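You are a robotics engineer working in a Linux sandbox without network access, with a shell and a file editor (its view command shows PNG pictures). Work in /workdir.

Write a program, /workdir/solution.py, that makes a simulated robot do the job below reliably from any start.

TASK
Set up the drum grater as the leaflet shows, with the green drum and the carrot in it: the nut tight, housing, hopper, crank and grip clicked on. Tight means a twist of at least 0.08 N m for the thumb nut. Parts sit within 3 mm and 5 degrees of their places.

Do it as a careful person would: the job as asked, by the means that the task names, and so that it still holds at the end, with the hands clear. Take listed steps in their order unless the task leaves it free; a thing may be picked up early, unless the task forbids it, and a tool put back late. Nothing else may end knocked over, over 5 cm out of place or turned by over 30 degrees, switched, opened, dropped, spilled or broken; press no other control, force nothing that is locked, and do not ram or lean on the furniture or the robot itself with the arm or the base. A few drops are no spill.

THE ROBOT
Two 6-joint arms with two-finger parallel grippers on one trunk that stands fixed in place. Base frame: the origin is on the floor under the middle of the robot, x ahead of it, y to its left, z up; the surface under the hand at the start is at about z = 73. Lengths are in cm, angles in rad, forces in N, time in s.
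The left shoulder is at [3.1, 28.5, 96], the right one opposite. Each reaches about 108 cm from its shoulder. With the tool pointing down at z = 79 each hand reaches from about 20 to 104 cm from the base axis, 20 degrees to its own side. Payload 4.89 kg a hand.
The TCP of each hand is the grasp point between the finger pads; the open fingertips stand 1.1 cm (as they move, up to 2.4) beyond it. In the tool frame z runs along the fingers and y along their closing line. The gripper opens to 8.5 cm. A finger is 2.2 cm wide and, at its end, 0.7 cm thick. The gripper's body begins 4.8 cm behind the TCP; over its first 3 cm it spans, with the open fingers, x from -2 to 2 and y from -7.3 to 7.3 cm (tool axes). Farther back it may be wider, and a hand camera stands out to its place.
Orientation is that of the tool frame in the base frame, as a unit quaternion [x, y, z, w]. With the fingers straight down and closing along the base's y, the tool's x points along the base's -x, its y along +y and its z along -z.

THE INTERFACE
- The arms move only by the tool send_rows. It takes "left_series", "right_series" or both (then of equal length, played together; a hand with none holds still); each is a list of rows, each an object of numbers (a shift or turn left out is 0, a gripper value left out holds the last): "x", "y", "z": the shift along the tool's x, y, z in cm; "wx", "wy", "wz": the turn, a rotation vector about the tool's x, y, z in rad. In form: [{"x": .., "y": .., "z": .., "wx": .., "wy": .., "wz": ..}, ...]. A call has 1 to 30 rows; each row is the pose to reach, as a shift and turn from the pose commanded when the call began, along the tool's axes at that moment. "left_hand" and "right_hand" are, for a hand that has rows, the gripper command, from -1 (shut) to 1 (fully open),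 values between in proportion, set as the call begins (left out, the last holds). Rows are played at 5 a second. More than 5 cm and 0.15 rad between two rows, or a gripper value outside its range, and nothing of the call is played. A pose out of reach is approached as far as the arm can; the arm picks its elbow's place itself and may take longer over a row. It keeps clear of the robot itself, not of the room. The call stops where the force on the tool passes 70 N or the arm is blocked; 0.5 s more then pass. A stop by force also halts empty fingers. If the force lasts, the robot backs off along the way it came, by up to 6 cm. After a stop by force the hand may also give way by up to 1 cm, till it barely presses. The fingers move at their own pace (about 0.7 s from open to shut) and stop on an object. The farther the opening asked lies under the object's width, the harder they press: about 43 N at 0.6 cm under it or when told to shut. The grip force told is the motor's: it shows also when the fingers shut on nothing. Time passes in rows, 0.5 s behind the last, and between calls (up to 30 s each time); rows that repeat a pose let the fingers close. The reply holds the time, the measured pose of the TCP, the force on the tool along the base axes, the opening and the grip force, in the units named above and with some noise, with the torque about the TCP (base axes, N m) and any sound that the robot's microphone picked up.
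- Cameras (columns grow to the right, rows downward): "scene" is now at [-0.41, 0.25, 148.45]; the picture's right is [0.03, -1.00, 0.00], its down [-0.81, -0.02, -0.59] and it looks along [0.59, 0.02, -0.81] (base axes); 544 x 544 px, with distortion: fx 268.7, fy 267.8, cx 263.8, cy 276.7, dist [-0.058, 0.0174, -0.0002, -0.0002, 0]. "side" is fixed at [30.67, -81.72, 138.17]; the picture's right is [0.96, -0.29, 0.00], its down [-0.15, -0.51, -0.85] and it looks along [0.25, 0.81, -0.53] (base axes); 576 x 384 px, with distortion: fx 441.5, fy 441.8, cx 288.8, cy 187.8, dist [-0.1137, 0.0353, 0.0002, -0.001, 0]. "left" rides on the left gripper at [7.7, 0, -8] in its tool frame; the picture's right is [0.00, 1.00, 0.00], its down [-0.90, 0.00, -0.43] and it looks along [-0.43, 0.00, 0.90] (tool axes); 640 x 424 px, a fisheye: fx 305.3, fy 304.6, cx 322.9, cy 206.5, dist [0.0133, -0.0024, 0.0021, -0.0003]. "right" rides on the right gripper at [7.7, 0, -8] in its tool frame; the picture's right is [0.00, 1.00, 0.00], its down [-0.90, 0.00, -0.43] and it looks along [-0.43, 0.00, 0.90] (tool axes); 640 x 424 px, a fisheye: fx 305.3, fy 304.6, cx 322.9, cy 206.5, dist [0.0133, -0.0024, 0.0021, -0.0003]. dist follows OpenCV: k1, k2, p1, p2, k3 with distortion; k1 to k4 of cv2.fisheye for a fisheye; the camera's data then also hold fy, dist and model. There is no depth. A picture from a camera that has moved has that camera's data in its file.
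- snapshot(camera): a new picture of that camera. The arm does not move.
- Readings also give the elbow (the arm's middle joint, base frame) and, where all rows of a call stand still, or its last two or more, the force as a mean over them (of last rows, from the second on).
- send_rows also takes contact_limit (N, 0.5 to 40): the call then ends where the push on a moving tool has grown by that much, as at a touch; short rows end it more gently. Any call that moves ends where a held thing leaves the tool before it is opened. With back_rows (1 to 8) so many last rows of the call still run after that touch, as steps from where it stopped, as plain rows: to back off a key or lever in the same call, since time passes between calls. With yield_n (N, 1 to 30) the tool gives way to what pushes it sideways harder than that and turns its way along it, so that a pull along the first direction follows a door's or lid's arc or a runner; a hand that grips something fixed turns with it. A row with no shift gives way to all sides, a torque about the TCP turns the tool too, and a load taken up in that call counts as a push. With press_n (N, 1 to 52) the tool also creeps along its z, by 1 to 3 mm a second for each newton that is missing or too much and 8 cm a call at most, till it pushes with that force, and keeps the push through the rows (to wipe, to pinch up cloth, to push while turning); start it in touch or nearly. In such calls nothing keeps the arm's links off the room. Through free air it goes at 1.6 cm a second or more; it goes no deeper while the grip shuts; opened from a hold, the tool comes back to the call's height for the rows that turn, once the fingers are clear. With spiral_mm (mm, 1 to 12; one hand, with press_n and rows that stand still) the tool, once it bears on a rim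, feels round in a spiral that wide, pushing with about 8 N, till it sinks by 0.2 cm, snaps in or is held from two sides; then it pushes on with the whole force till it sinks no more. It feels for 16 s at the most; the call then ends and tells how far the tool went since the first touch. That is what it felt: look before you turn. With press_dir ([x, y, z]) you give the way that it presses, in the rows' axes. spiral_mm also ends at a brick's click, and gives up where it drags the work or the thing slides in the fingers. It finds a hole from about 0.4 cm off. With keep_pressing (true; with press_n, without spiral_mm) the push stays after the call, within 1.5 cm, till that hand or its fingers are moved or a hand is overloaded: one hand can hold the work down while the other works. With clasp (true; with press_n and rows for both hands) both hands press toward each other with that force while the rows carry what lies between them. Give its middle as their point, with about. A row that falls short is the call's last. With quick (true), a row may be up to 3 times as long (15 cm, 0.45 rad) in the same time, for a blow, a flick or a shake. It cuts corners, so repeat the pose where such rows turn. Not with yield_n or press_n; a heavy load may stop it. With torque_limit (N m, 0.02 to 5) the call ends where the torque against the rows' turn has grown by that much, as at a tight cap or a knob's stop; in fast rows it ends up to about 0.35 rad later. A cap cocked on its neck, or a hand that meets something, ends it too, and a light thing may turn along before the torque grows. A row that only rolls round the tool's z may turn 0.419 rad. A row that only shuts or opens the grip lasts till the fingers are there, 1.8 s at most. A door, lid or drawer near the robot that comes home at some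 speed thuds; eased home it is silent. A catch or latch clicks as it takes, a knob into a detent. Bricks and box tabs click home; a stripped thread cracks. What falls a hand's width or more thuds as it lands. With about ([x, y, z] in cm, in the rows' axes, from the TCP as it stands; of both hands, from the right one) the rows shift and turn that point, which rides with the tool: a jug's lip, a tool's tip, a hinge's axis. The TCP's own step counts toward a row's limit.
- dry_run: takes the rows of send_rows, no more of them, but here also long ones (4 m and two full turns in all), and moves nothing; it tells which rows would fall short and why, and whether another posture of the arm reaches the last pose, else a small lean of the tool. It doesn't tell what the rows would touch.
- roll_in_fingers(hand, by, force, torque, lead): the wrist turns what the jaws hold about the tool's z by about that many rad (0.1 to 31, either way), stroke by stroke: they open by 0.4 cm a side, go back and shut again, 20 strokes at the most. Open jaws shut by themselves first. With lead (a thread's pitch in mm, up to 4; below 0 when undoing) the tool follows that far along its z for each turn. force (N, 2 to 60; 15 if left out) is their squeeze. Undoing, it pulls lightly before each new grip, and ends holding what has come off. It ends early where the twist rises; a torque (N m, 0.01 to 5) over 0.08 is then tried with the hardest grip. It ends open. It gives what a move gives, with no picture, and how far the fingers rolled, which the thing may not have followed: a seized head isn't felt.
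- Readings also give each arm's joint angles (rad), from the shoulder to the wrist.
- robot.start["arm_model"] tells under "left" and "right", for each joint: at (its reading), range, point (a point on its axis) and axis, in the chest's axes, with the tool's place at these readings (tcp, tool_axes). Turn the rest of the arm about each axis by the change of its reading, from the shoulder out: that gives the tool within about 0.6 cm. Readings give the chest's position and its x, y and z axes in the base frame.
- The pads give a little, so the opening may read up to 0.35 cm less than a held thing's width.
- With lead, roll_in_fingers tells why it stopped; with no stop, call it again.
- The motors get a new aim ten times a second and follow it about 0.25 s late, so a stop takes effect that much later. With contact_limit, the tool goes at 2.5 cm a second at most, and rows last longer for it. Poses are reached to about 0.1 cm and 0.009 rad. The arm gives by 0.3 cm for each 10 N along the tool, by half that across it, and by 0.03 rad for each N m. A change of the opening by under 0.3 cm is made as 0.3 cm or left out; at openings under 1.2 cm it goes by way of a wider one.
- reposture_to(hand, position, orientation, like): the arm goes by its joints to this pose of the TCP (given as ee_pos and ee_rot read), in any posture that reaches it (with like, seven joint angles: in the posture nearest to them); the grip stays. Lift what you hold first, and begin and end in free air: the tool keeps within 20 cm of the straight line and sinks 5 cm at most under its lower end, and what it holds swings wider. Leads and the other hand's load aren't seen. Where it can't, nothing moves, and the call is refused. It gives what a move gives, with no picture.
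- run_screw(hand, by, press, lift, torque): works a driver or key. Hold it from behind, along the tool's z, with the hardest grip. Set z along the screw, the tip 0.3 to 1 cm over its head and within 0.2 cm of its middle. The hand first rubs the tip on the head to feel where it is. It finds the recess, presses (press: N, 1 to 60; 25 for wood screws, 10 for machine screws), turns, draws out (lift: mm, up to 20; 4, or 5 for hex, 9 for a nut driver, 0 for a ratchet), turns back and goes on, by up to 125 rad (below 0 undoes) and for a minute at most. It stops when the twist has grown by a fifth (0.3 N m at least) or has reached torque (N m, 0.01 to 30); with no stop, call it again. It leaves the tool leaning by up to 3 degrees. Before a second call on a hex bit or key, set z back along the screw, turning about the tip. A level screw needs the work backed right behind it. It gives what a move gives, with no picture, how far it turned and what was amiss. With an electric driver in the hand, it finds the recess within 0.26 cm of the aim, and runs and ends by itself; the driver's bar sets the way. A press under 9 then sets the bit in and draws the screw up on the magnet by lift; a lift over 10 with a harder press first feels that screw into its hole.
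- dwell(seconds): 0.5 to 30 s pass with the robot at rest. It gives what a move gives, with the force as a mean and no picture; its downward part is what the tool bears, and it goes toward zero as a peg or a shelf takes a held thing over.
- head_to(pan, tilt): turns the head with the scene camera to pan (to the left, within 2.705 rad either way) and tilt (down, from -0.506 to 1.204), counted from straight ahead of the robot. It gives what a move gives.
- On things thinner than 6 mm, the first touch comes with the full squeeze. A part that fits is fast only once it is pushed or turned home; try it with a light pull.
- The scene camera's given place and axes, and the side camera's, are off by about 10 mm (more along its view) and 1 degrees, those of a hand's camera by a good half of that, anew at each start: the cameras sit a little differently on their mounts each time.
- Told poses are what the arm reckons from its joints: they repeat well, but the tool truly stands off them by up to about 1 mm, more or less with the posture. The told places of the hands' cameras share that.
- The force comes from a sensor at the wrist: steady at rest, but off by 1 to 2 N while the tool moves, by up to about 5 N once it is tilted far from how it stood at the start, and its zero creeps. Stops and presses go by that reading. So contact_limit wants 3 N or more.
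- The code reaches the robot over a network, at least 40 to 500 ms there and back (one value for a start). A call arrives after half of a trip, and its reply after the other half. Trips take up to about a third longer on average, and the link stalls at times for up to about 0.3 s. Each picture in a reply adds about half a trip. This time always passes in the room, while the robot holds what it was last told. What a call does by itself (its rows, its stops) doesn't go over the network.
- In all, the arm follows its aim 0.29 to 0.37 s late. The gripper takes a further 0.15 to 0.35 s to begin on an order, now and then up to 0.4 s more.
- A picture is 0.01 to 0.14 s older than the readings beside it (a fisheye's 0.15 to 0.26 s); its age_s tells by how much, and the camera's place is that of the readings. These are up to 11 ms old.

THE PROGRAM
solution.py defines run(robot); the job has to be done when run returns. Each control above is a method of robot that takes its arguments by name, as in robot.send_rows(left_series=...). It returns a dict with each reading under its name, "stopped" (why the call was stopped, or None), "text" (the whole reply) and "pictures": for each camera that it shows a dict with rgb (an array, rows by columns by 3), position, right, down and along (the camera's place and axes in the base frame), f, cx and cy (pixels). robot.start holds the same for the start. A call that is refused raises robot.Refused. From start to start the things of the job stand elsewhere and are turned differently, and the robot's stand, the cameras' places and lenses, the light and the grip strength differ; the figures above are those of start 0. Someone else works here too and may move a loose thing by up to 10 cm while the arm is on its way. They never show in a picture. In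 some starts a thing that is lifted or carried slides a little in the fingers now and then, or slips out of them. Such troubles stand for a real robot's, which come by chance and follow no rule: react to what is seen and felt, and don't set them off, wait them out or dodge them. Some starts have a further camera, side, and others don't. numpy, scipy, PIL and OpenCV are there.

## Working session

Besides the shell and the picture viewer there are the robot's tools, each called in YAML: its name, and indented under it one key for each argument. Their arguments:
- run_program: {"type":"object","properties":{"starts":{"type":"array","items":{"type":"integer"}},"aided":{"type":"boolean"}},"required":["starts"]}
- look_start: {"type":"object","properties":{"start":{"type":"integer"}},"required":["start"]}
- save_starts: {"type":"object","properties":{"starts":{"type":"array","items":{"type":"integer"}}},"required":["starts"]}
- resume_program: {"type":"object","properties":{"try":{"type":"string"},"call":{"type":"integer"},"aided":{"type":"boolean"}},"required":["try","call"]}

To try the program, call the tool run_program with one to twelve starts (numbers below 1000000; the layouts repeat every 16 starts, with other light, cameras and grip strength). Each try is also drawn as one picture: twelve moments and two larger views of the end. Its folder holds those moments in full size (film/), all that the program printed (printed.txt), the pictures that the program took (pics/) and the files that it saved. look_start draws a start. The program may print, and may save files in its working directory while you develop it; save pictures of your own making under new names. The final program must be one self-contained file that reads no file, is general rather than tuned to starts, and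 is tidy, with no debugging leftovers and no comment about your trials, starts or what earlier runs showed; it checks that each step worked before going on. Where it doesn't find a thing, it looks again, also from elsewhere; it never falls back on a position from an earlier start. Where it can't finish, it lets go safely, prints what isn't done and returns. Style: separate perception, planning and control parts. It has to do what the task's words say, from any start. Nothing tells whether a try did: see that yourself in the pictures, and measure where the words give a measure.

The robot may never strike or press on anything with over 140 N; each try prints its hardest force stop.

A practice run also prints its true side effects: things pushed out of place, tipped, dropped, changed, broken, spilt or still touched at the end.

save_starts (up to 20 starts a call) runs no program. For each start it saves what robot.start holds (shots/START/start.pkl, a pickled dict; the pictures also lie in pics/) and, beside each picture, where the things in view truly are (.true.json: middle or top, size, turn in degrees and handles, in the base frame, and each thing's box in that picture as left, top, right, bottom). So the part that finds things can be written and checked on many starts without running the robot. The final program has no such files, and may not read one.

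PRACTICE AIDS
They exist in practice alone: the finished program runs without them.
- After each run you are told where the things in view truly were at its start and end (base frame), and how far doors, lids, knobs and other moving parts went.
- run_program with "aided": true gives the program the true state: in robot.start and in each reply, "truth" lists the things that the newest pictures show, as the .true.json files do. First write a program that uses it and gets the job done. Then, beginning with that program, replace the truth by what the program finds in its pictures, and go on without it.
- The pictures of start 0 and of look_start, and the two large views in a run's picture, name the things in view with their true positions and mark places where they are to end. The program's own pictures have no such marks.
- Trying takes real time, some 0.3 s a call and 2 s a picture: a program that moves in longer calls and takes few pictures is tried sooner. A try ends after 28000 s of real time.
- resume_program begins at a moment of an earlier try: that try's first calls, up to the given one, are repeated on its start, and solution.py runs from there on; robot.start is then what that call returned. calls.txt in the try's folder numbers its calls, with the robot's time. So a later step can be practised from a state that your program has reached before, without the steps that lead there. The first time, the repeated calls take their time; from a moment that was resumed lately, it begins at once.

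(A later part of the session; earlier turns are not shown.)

View /workdir/pics/m1.png

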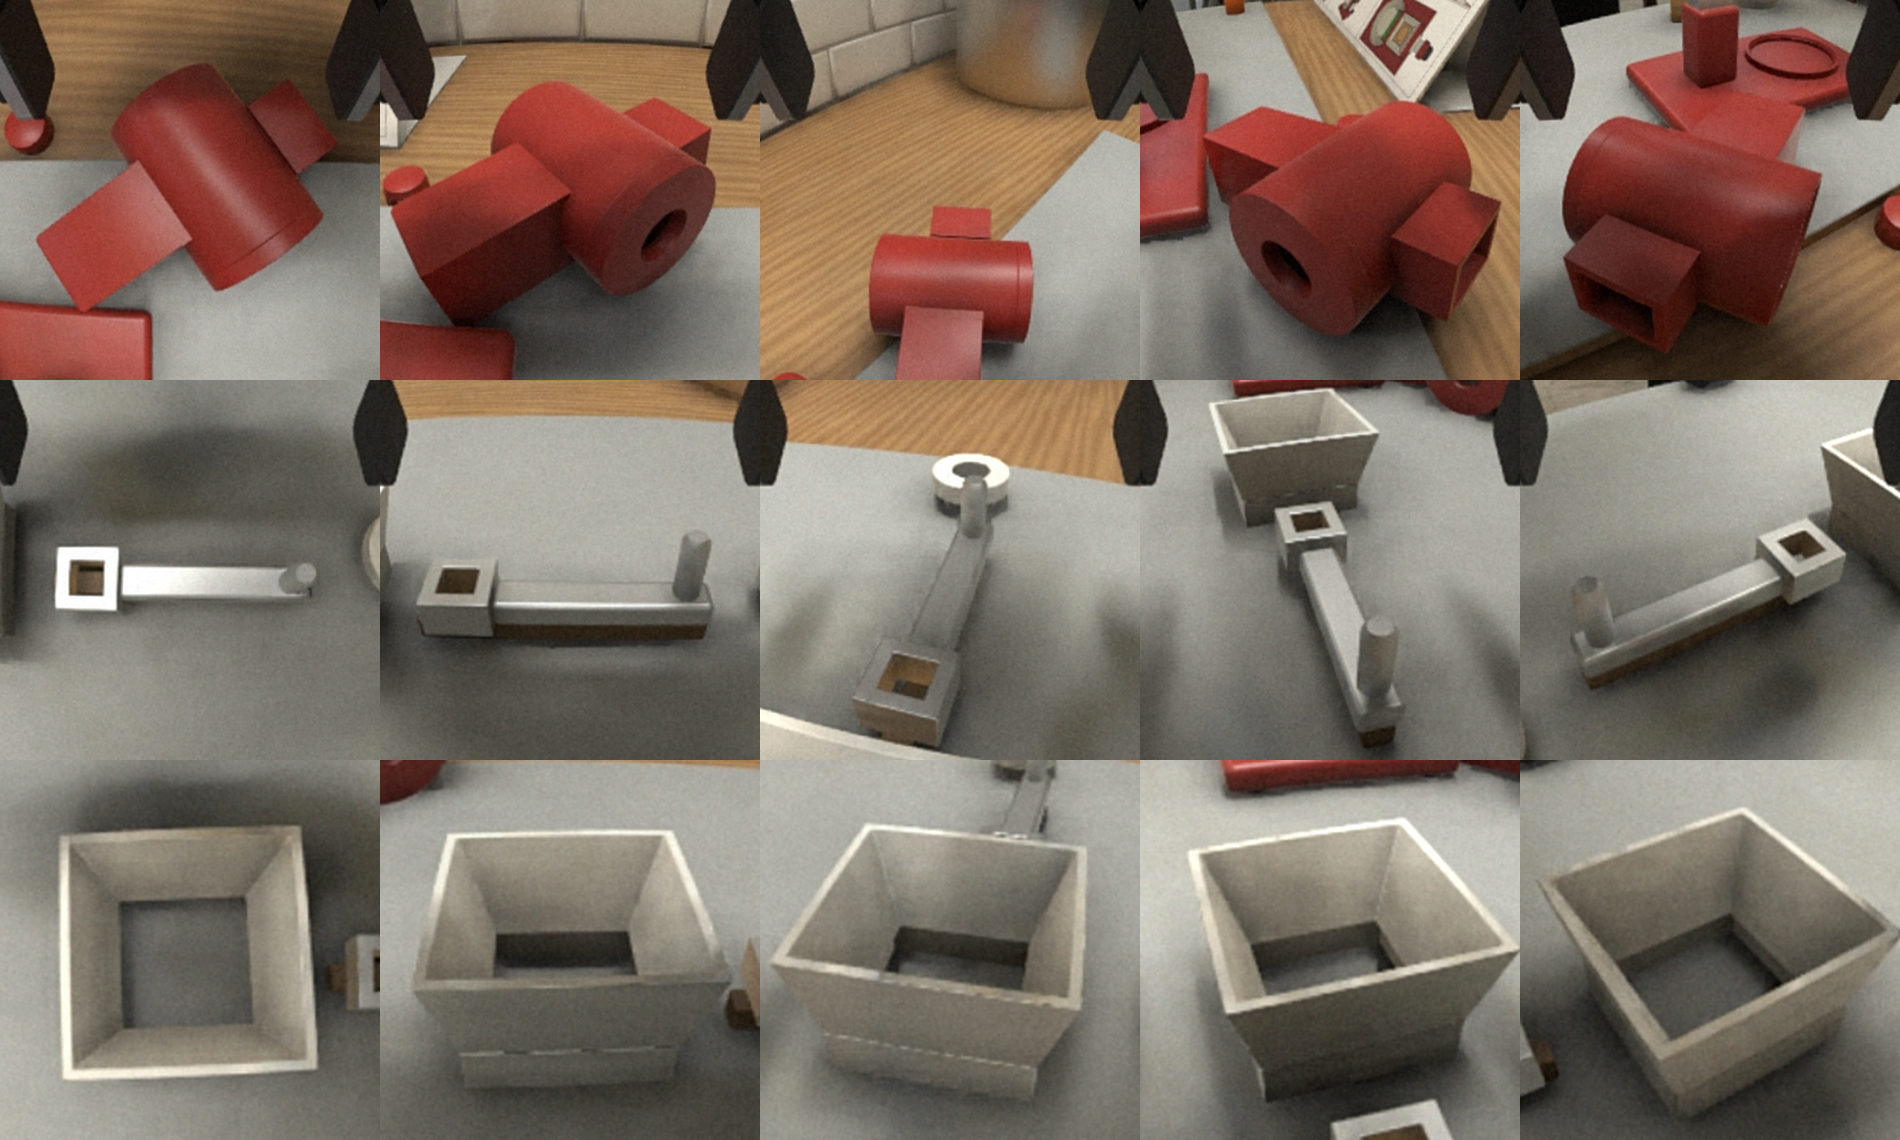

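View /workdir/pics/m2.png

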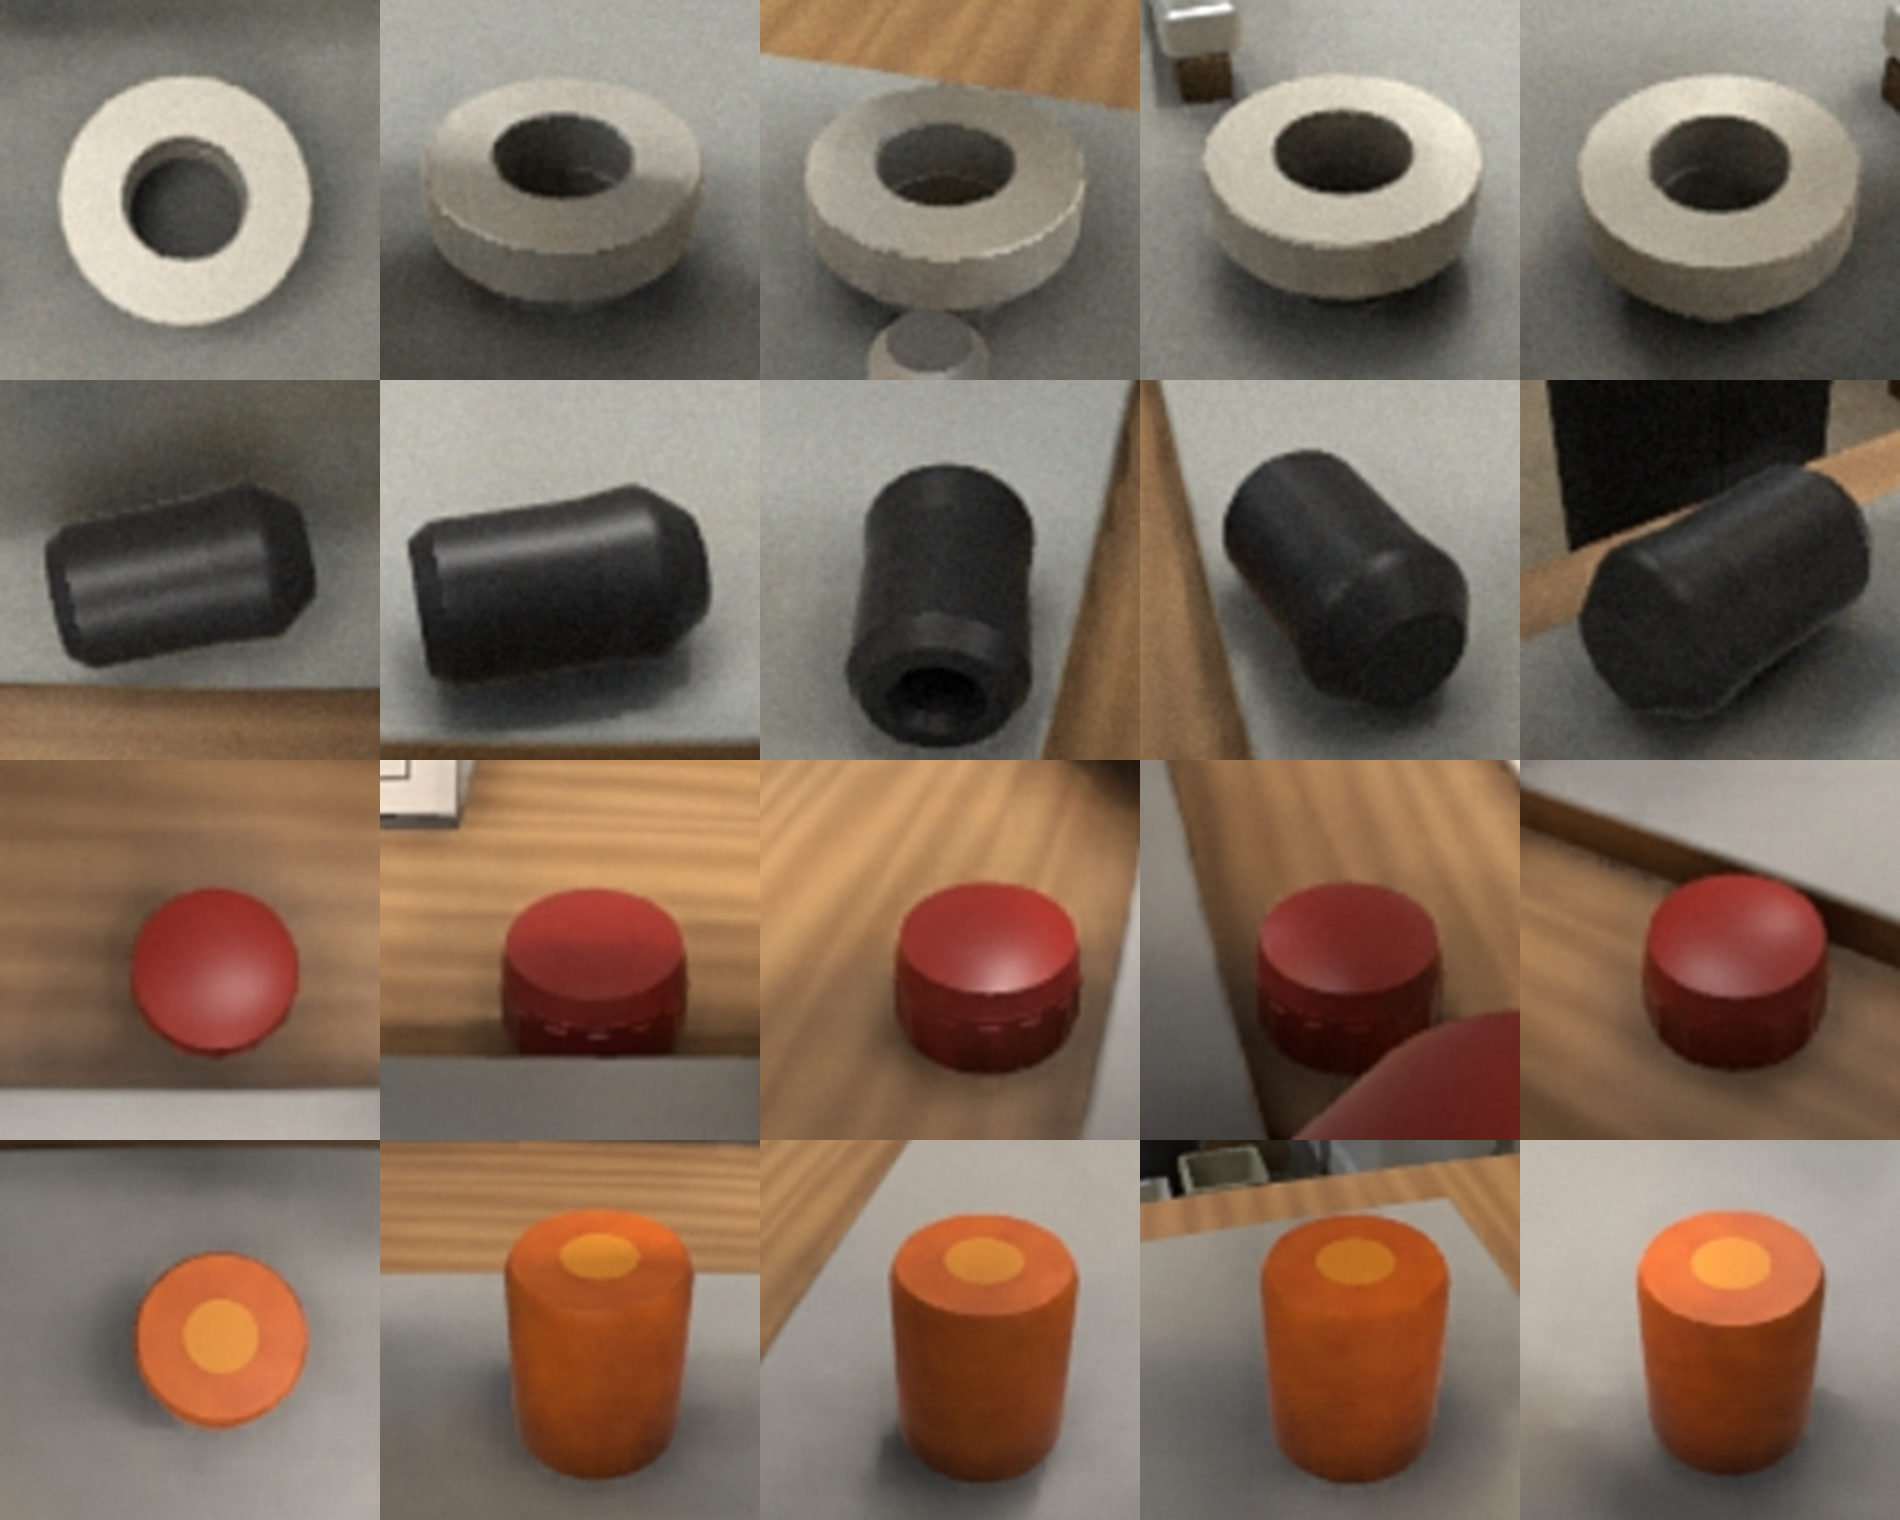

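View /workdir/pics/m3.png

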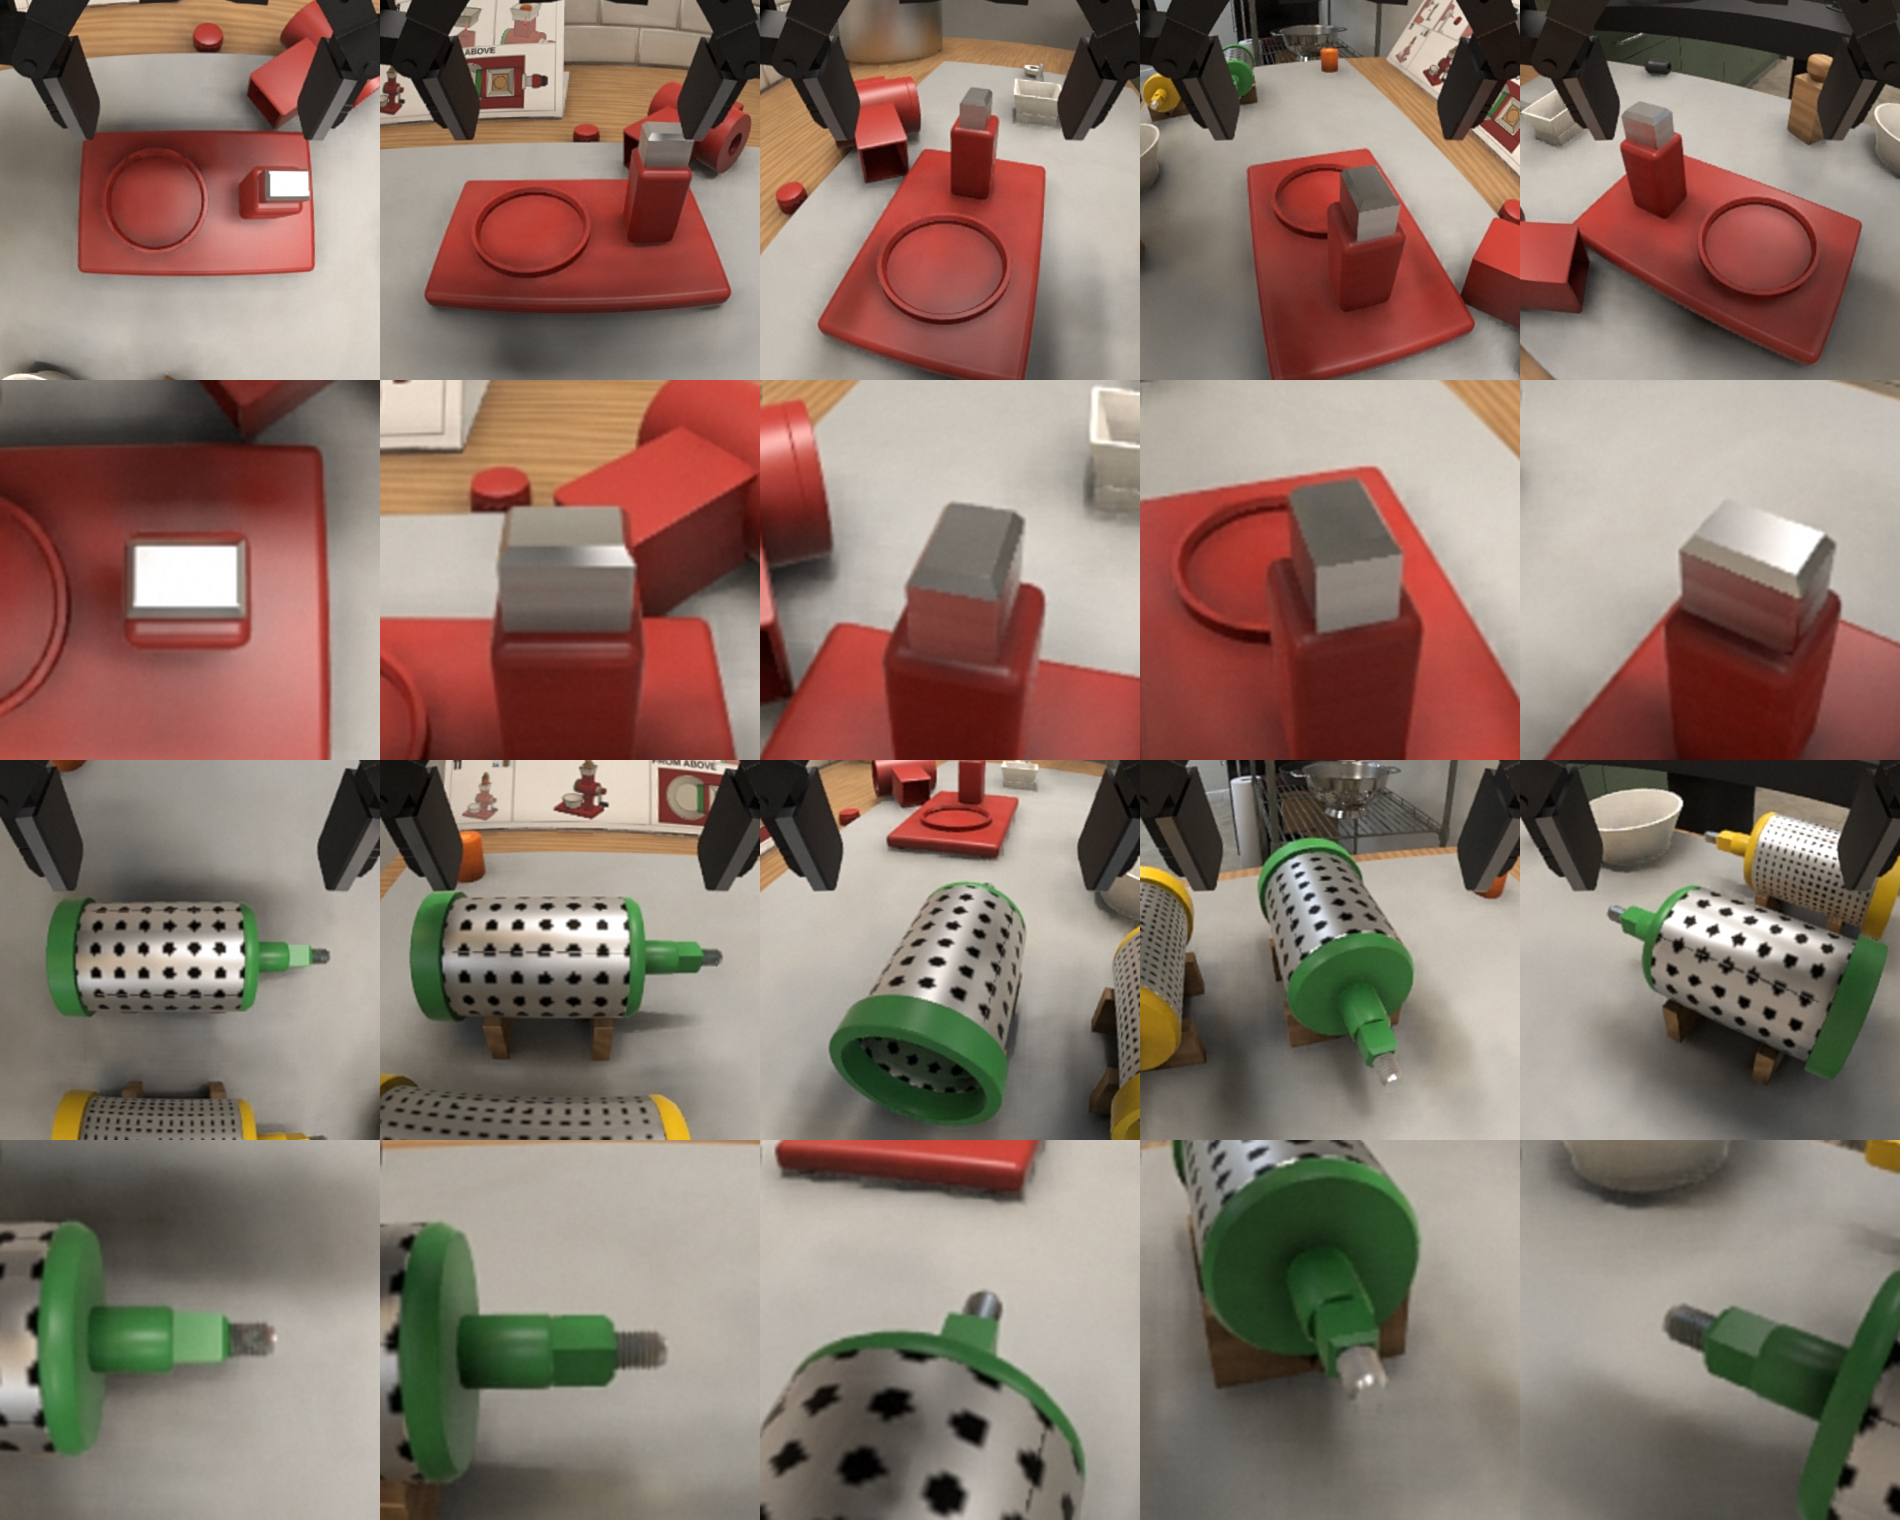

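View /workdir/pics/m4.png

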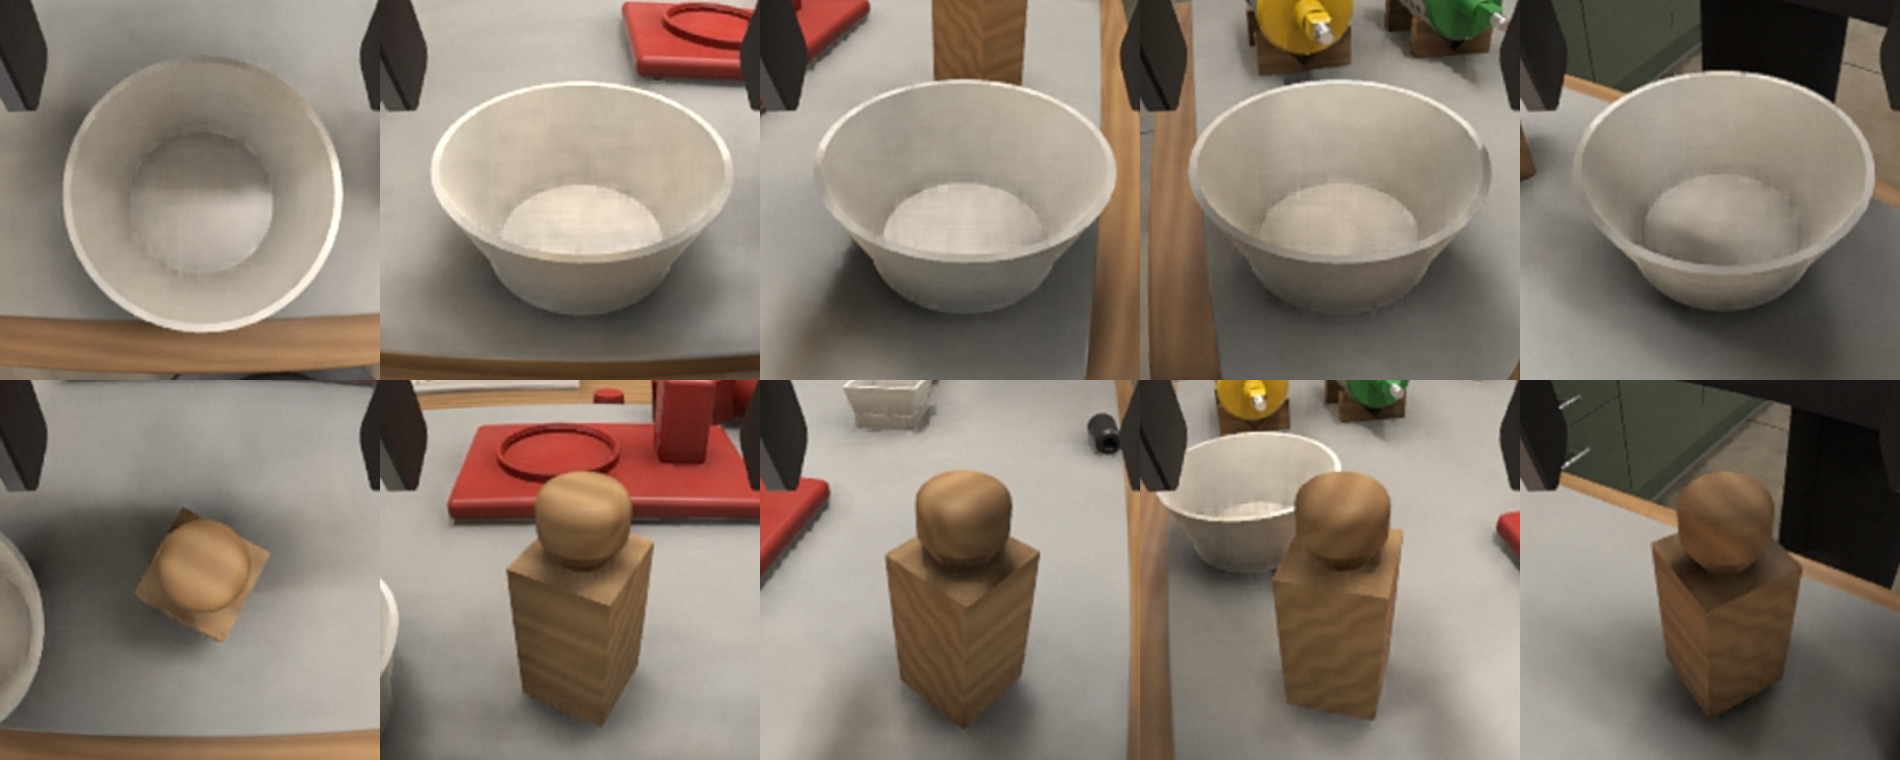

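```bash
cd /workdir
python3 - <<'EOF'
import pickle,numpy as np
from scipy.spatial.transform import Rotation as Rot
np.set_printoptions(precision=3,suppress=True,linewidth=200)
for s in range(16):
    d=pickle.load(open(f'shots/{s}/start.pkl','rb'))
    o=[s,list(d['pictures'])[3:]]
    for h in ('left','right'):
        p=d['pictures'][h]; R=Rot.from_quat(d[h+'_ee_rot']).as_matrix()
        o+= [R.T@(p['position']-d[h+'_ee_pos']),R.T@p['along'],p['f']]
    p=d['pictures']['scene']
    print(*o,p['rgb'].shape,p['f'],d['left_ee_pos'],d['right_ee_pos'])
V=pickle.load(open('runs/003_start1/views.pkl','rb'))
for h in ('left','right'):
    A=[];B=[]
    for n,hh,az,el,p,(t,R) in V:
        if hh==h:
            A.append(R.T@(p['position']-t)); B.append(R.T@np.column_stack([p['right'],p['down'],p['along']]))
    print(np.mean(A,0),np.std(A,0)); print(np.array2string(np.mean(B,0),precision=5),np.std(B,0).max())
print(V[0][4]['position'],V[0][4]['dist'],V[0][4]['cx'],V[-1][4]['cx'])
for s in (0,1,5):
    d=pickle.load(open(f'shots/{s}/start.pkl','rb'))
    print(d['arm_model']['right'], d['right_joint angles'])
EOF
```

```text
0 ['side'] [ 7.75 -0.02 -7.95] [-0.43  -0.001  0.903] 305.3 [ 7.74 -0.07 -7.9 ] [-0.43  -0.     0.903] 305.3 (544, 544, 3) 268.7 [53.03, 18.19, 101.01] [49.65, -26.03, 107.32]
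1 ['side'] [ 7.676  0.01  -7.965] [-0.429  0.001  0.903] 305.3 [ 7.62  -0.004 -7.95 ] [-0.428  0.001  0.904] 305.3 (544, 544, 3) 280.9 [58.07, 11.94, 103.57] [65.2, -38.19, 99.73]
2 ['side'] [ 7.69  0.03 -7.92] [-0.431  0.     0.902] 305.3 [ 7.71  0.06 -7.91] [-0.431  0.     0.902] 305.3 (544, 544, 3) 266.4 [51.95, 21.06, 108.33] [54.53, -12.95, 101.62]
3 ['side'] [ 7.54  0.05 -7.62] [-0.43  -0.     0.903] 305.3 [ 7.68  0.07 -7.87] [-0.431  0.     0.902] 305.3 (544, 544, 3) 236.2 [60.84, 11.85, 100.66] [48.94, -41.32, 100.03]
4 ['side'] [ 7.73  0.04 -7.94] [-0.431 -0.001  0.902] 305.3 [ 7.726  0.06  -7.865] [-0.431  0.     0.902] 305.3 (544, 544, 3) 269.4 [64.94, 36.58, 108.86] [59.3, -13.21, 102.82]
5 ['side'] [ 7.69  -0.035 -7.9  ] [-0.431  0.     0.903] 305.3 [ 7.7  -0.07 -7.91] [-0.431  0.001  0.902] 305.3 (544, 544, 3) 240.6 [64.59, 24.06, 109.27] [67.54, -32.56, 103.89]
6 ['side'] [ 7.68  0.   -7.94] [-0.43   0.     0.903] 305.3 [ 7.67   0.024 -7.93 ] [-0.43   0.001  0.903] 305.3 (544, 544, 3) 268.2 [55.63, 7.02, 106.86] [55.84, -55.91, 102.7]
7 ['side'] [ 7.744  0.04  -7.926] [-0.429 -0.001  0.903] 305.3 [ 7.77  0.02 -7.89] [-0.429 -0.001  0.903] 305.3 (544, 544, 3) 295.0 [54.48, 13.41, 106.4] [66.05, -34.34, 105.17]
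8 ['side'] [ 7.65  0.02 -7.95] [-0.43  -0.002  0.903] 305.3 [ 7.64  0.03 -7.91] [-0.431 -0.001  0.902] 305.3 (544, 544, 3) 235.5 [53.25, 17.5, 103.73] [51.17, -32.24, 109.35]
9 ['side'] [ 7.64  0.01 -7.92] [-0.43  -0.002  0.903] 305.3 [ 7.65 -0.01 -7.9 ] [-0.431 -0.001  0.902] 305.3 (544, 544, 3) 272.4 [63.77, 22.51, 104.69] [61.22, -28.1, 100.86]
10 ['side'] [ 7.68  0.07 -7.94] [-0.431 -0.001  0.902] 305.3 [ 7.694  0.068 -7.896] [-0.431 -0.     0.903] 305.3 (544, 544, 3) 303.5 [61.08, 17.34, 105.44] [51.75, -37.47, 108.36]
11 ['side'] [ 7.7   0.06 -7.94] [-0.43  -0.     0.903] 305.3 [ 7.7   0.05 -7.87] [-0.43  -0.001  0.903] 305.3 (544, 544, 3) 239.0 [63.08, 22.92, 104.28] [58.46, -24.35, 101.69]
12 ['side'] [ 7.67  0.05 -7.93] [-0.431 -0.001  0.902] 305.3 [ 7.686  0.036 -7.885] [-0.431 -0.001  0.902] 305.3 (544, 544, 3) 225.1 [55.42, 8.21, 99.83] [53.01, -33.22, 99.07]
13 ['side'] [ 7.654  0.06  -7.945] [-0.43   0.002  0.903] 305.3 [ 7.634  0.065 -7.885] [-0.429  0.002  0.903] 305.3 (544, 544, 3) 263.5 [54.7, 12.33, 99.59] [63.59, -46.03, 105.72]
14 ['side'] [ 7.686  0.03  -7.905] [-0.431  0.     0.902] 305.3 [ 7.69  0.07 -7.88] [-0.43  -0.     0.903] 305.3 (544, 544, 3) 252.5 [64.36, 26.54, 105.87] [70.28, -33.28, 103.45]
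15 ['side'] [ 7.746 -0.01  -7.935] [-0.431  0.001  0.902] 305.3 [ 7.79  -0.026 -7.9  ] [-0.43   0.001  0.903] 305.3 (544, 544, 3) 288.6 [59.05, 20.93, 105.26] [69.85, -32.4, 100.25]
[ 7.69   0.005 -7.942] [0.026 0.028 0.023]
[[ 0.00157 -0.90299 -0.42967]
 [ 1.       0.00135  0.00075]
 [-0.00011 -0.42969  0.90298]] 0.0015190098215171358
[ 7.701 -0.002 -7.923] [0.038 0.035 0.035]
[[ 0.00151 -0.90312 -0.42938]
 [ 1.       0.00114  0.00107]
 [-0.00047 -0.42939  0.90313]] 0.0014998155483625778
[65.02 -8.34 95.19] [ 0.013 -0.002  0.002 -0.   ] 322.9 322.9
{'at': [0.05812, -0.09687, 0.0, 1.84115, 1.74393, 1.57097, 0.05707], 'range': [[-2.96706, 2.96706], [-1.65806, 1.95477], [0.0, 0.0], [0.03491, 2.86234], [-1.15192, 4.76475], [-2.96706, 2.96706], [-3.05433, 3.05433]], 'point': [[6.0, -42.0, 0.0], [5.2, -28.22, 0.0], [5.2, -28.22, 0.0], [1.86, -41.54, 42.3], [40.4, -39.3, 35.54], [39.67, -26.62, 35.54], [49.65, -26.04, 25.53]], 'axis': [[0.0, 0.0, 1.0], [-0.0581, 0.9983, 0.0], [0.0, 0.0, 0.0], [-0.0581, 0.9983, 0.0], [0.0581, -0.9983, 0.0], [-0.9983, -0.0581, 0.0004], [-0.0003, -0.0002, -1.0]], 'slides': [False, False, False, False, False, False, False], 'tcp': [49.64, -26.04, 11.33], 'tool_axes': [[-1.0, -0.001, 0.0003], [-0.001, 1.0, -0.0002], [-0.0003, -0.0002, -1.0]]} [0.058, -0.096, 0.0, 1.841, 1.744, 1.571, 0.058]
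{'at': [-0.16511, 0.25883, 0.0, 1.6537, 1.91131, 1.56696, -0.15935], 'range': [[-2.96706, 2.96706], [-1.65806, 1.95477], [0.0, 0.0], [0.03491, 2.86234], [-1.15192, 4.76475], [-2.96706, 2.96706], [-3.05433, 3.05433]], 'point': [[6.0, -42.0, 0.0], [8.27, -28.39, 0.0], [8.27, -28.39, 0.0], [16.85, -43.1, 41.08], [53.28, -49.17, 27.95], [55.36, -36.64, 27.95], [65.22, -38.24, 17.93]], 'axis': [[0.0, 0.0, 1.0], [0.1643, 0.9864, 0.0], [0.0, 0.0, 0.0], [0.1643, 0.9864, 0.0], [-0.1643, -0.9864, 0.0], [-0.9864, 0.1643, 0.0012], [-0.0006, 0.004, -1.0]], 'slides': [False, False, False, False, False, False, False], 'tcp': [65.21, -38.19, 3.73], 'tool_axes': [[-1.0, 0.0057, 0.0006], [0.0057, 1.0, 0.004], [-0.0006, 0.004, -1.0]]} [-0.166, 0.258, 0.0, 1.655, 1.911, 1.567, -0.159]
{'at': [-0.06528, 0.29863, 0.0, 1.49121, 1.79071, 1.57027, -0.06545], 'range': [[-2.96706, 2.96706], [-1.65806, 1.95477], [0.0, 0.0], [0.03491, 2.86234], [-1.15192, 4.76475], [-2.96706, 2.96706], [-3.05433, 3.05433]], 'point': [[6.0, -42.0, 0.0], [6.9, -28.23, 0.0], [6.9, -28.23, 0.0], [18.52, -42.12, 40.62], [56.7, -44.61, 32.1], [57.53, -31.94, 32.1], [67.52, -32.58, 22.11]], 'axis': [[0.0, 0.0, 1.0], [0.0652, 0.9979, 0.0], [0.0, 0.0, 0.0], [0.0652, 0.9979, 0.0], [-0.0652, -0.9979, 0.0], [-0.9979, 0.0652, -0.0008], [0.0008, 0.0005, -1.0]], 'slides': [False, False, False, False, False, False, False], 'tcp': [67.53, -32.58, 7.9], 'tool_axes': [[-1.0, -0.0003, -0.0008], [-0.0003, 1.0, 0.0005], [0.0008, 0.0005, -1.0]]} [-0.065, 0.298, 0.0, 1.491, 1.791, 1.571, -0.066]
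```

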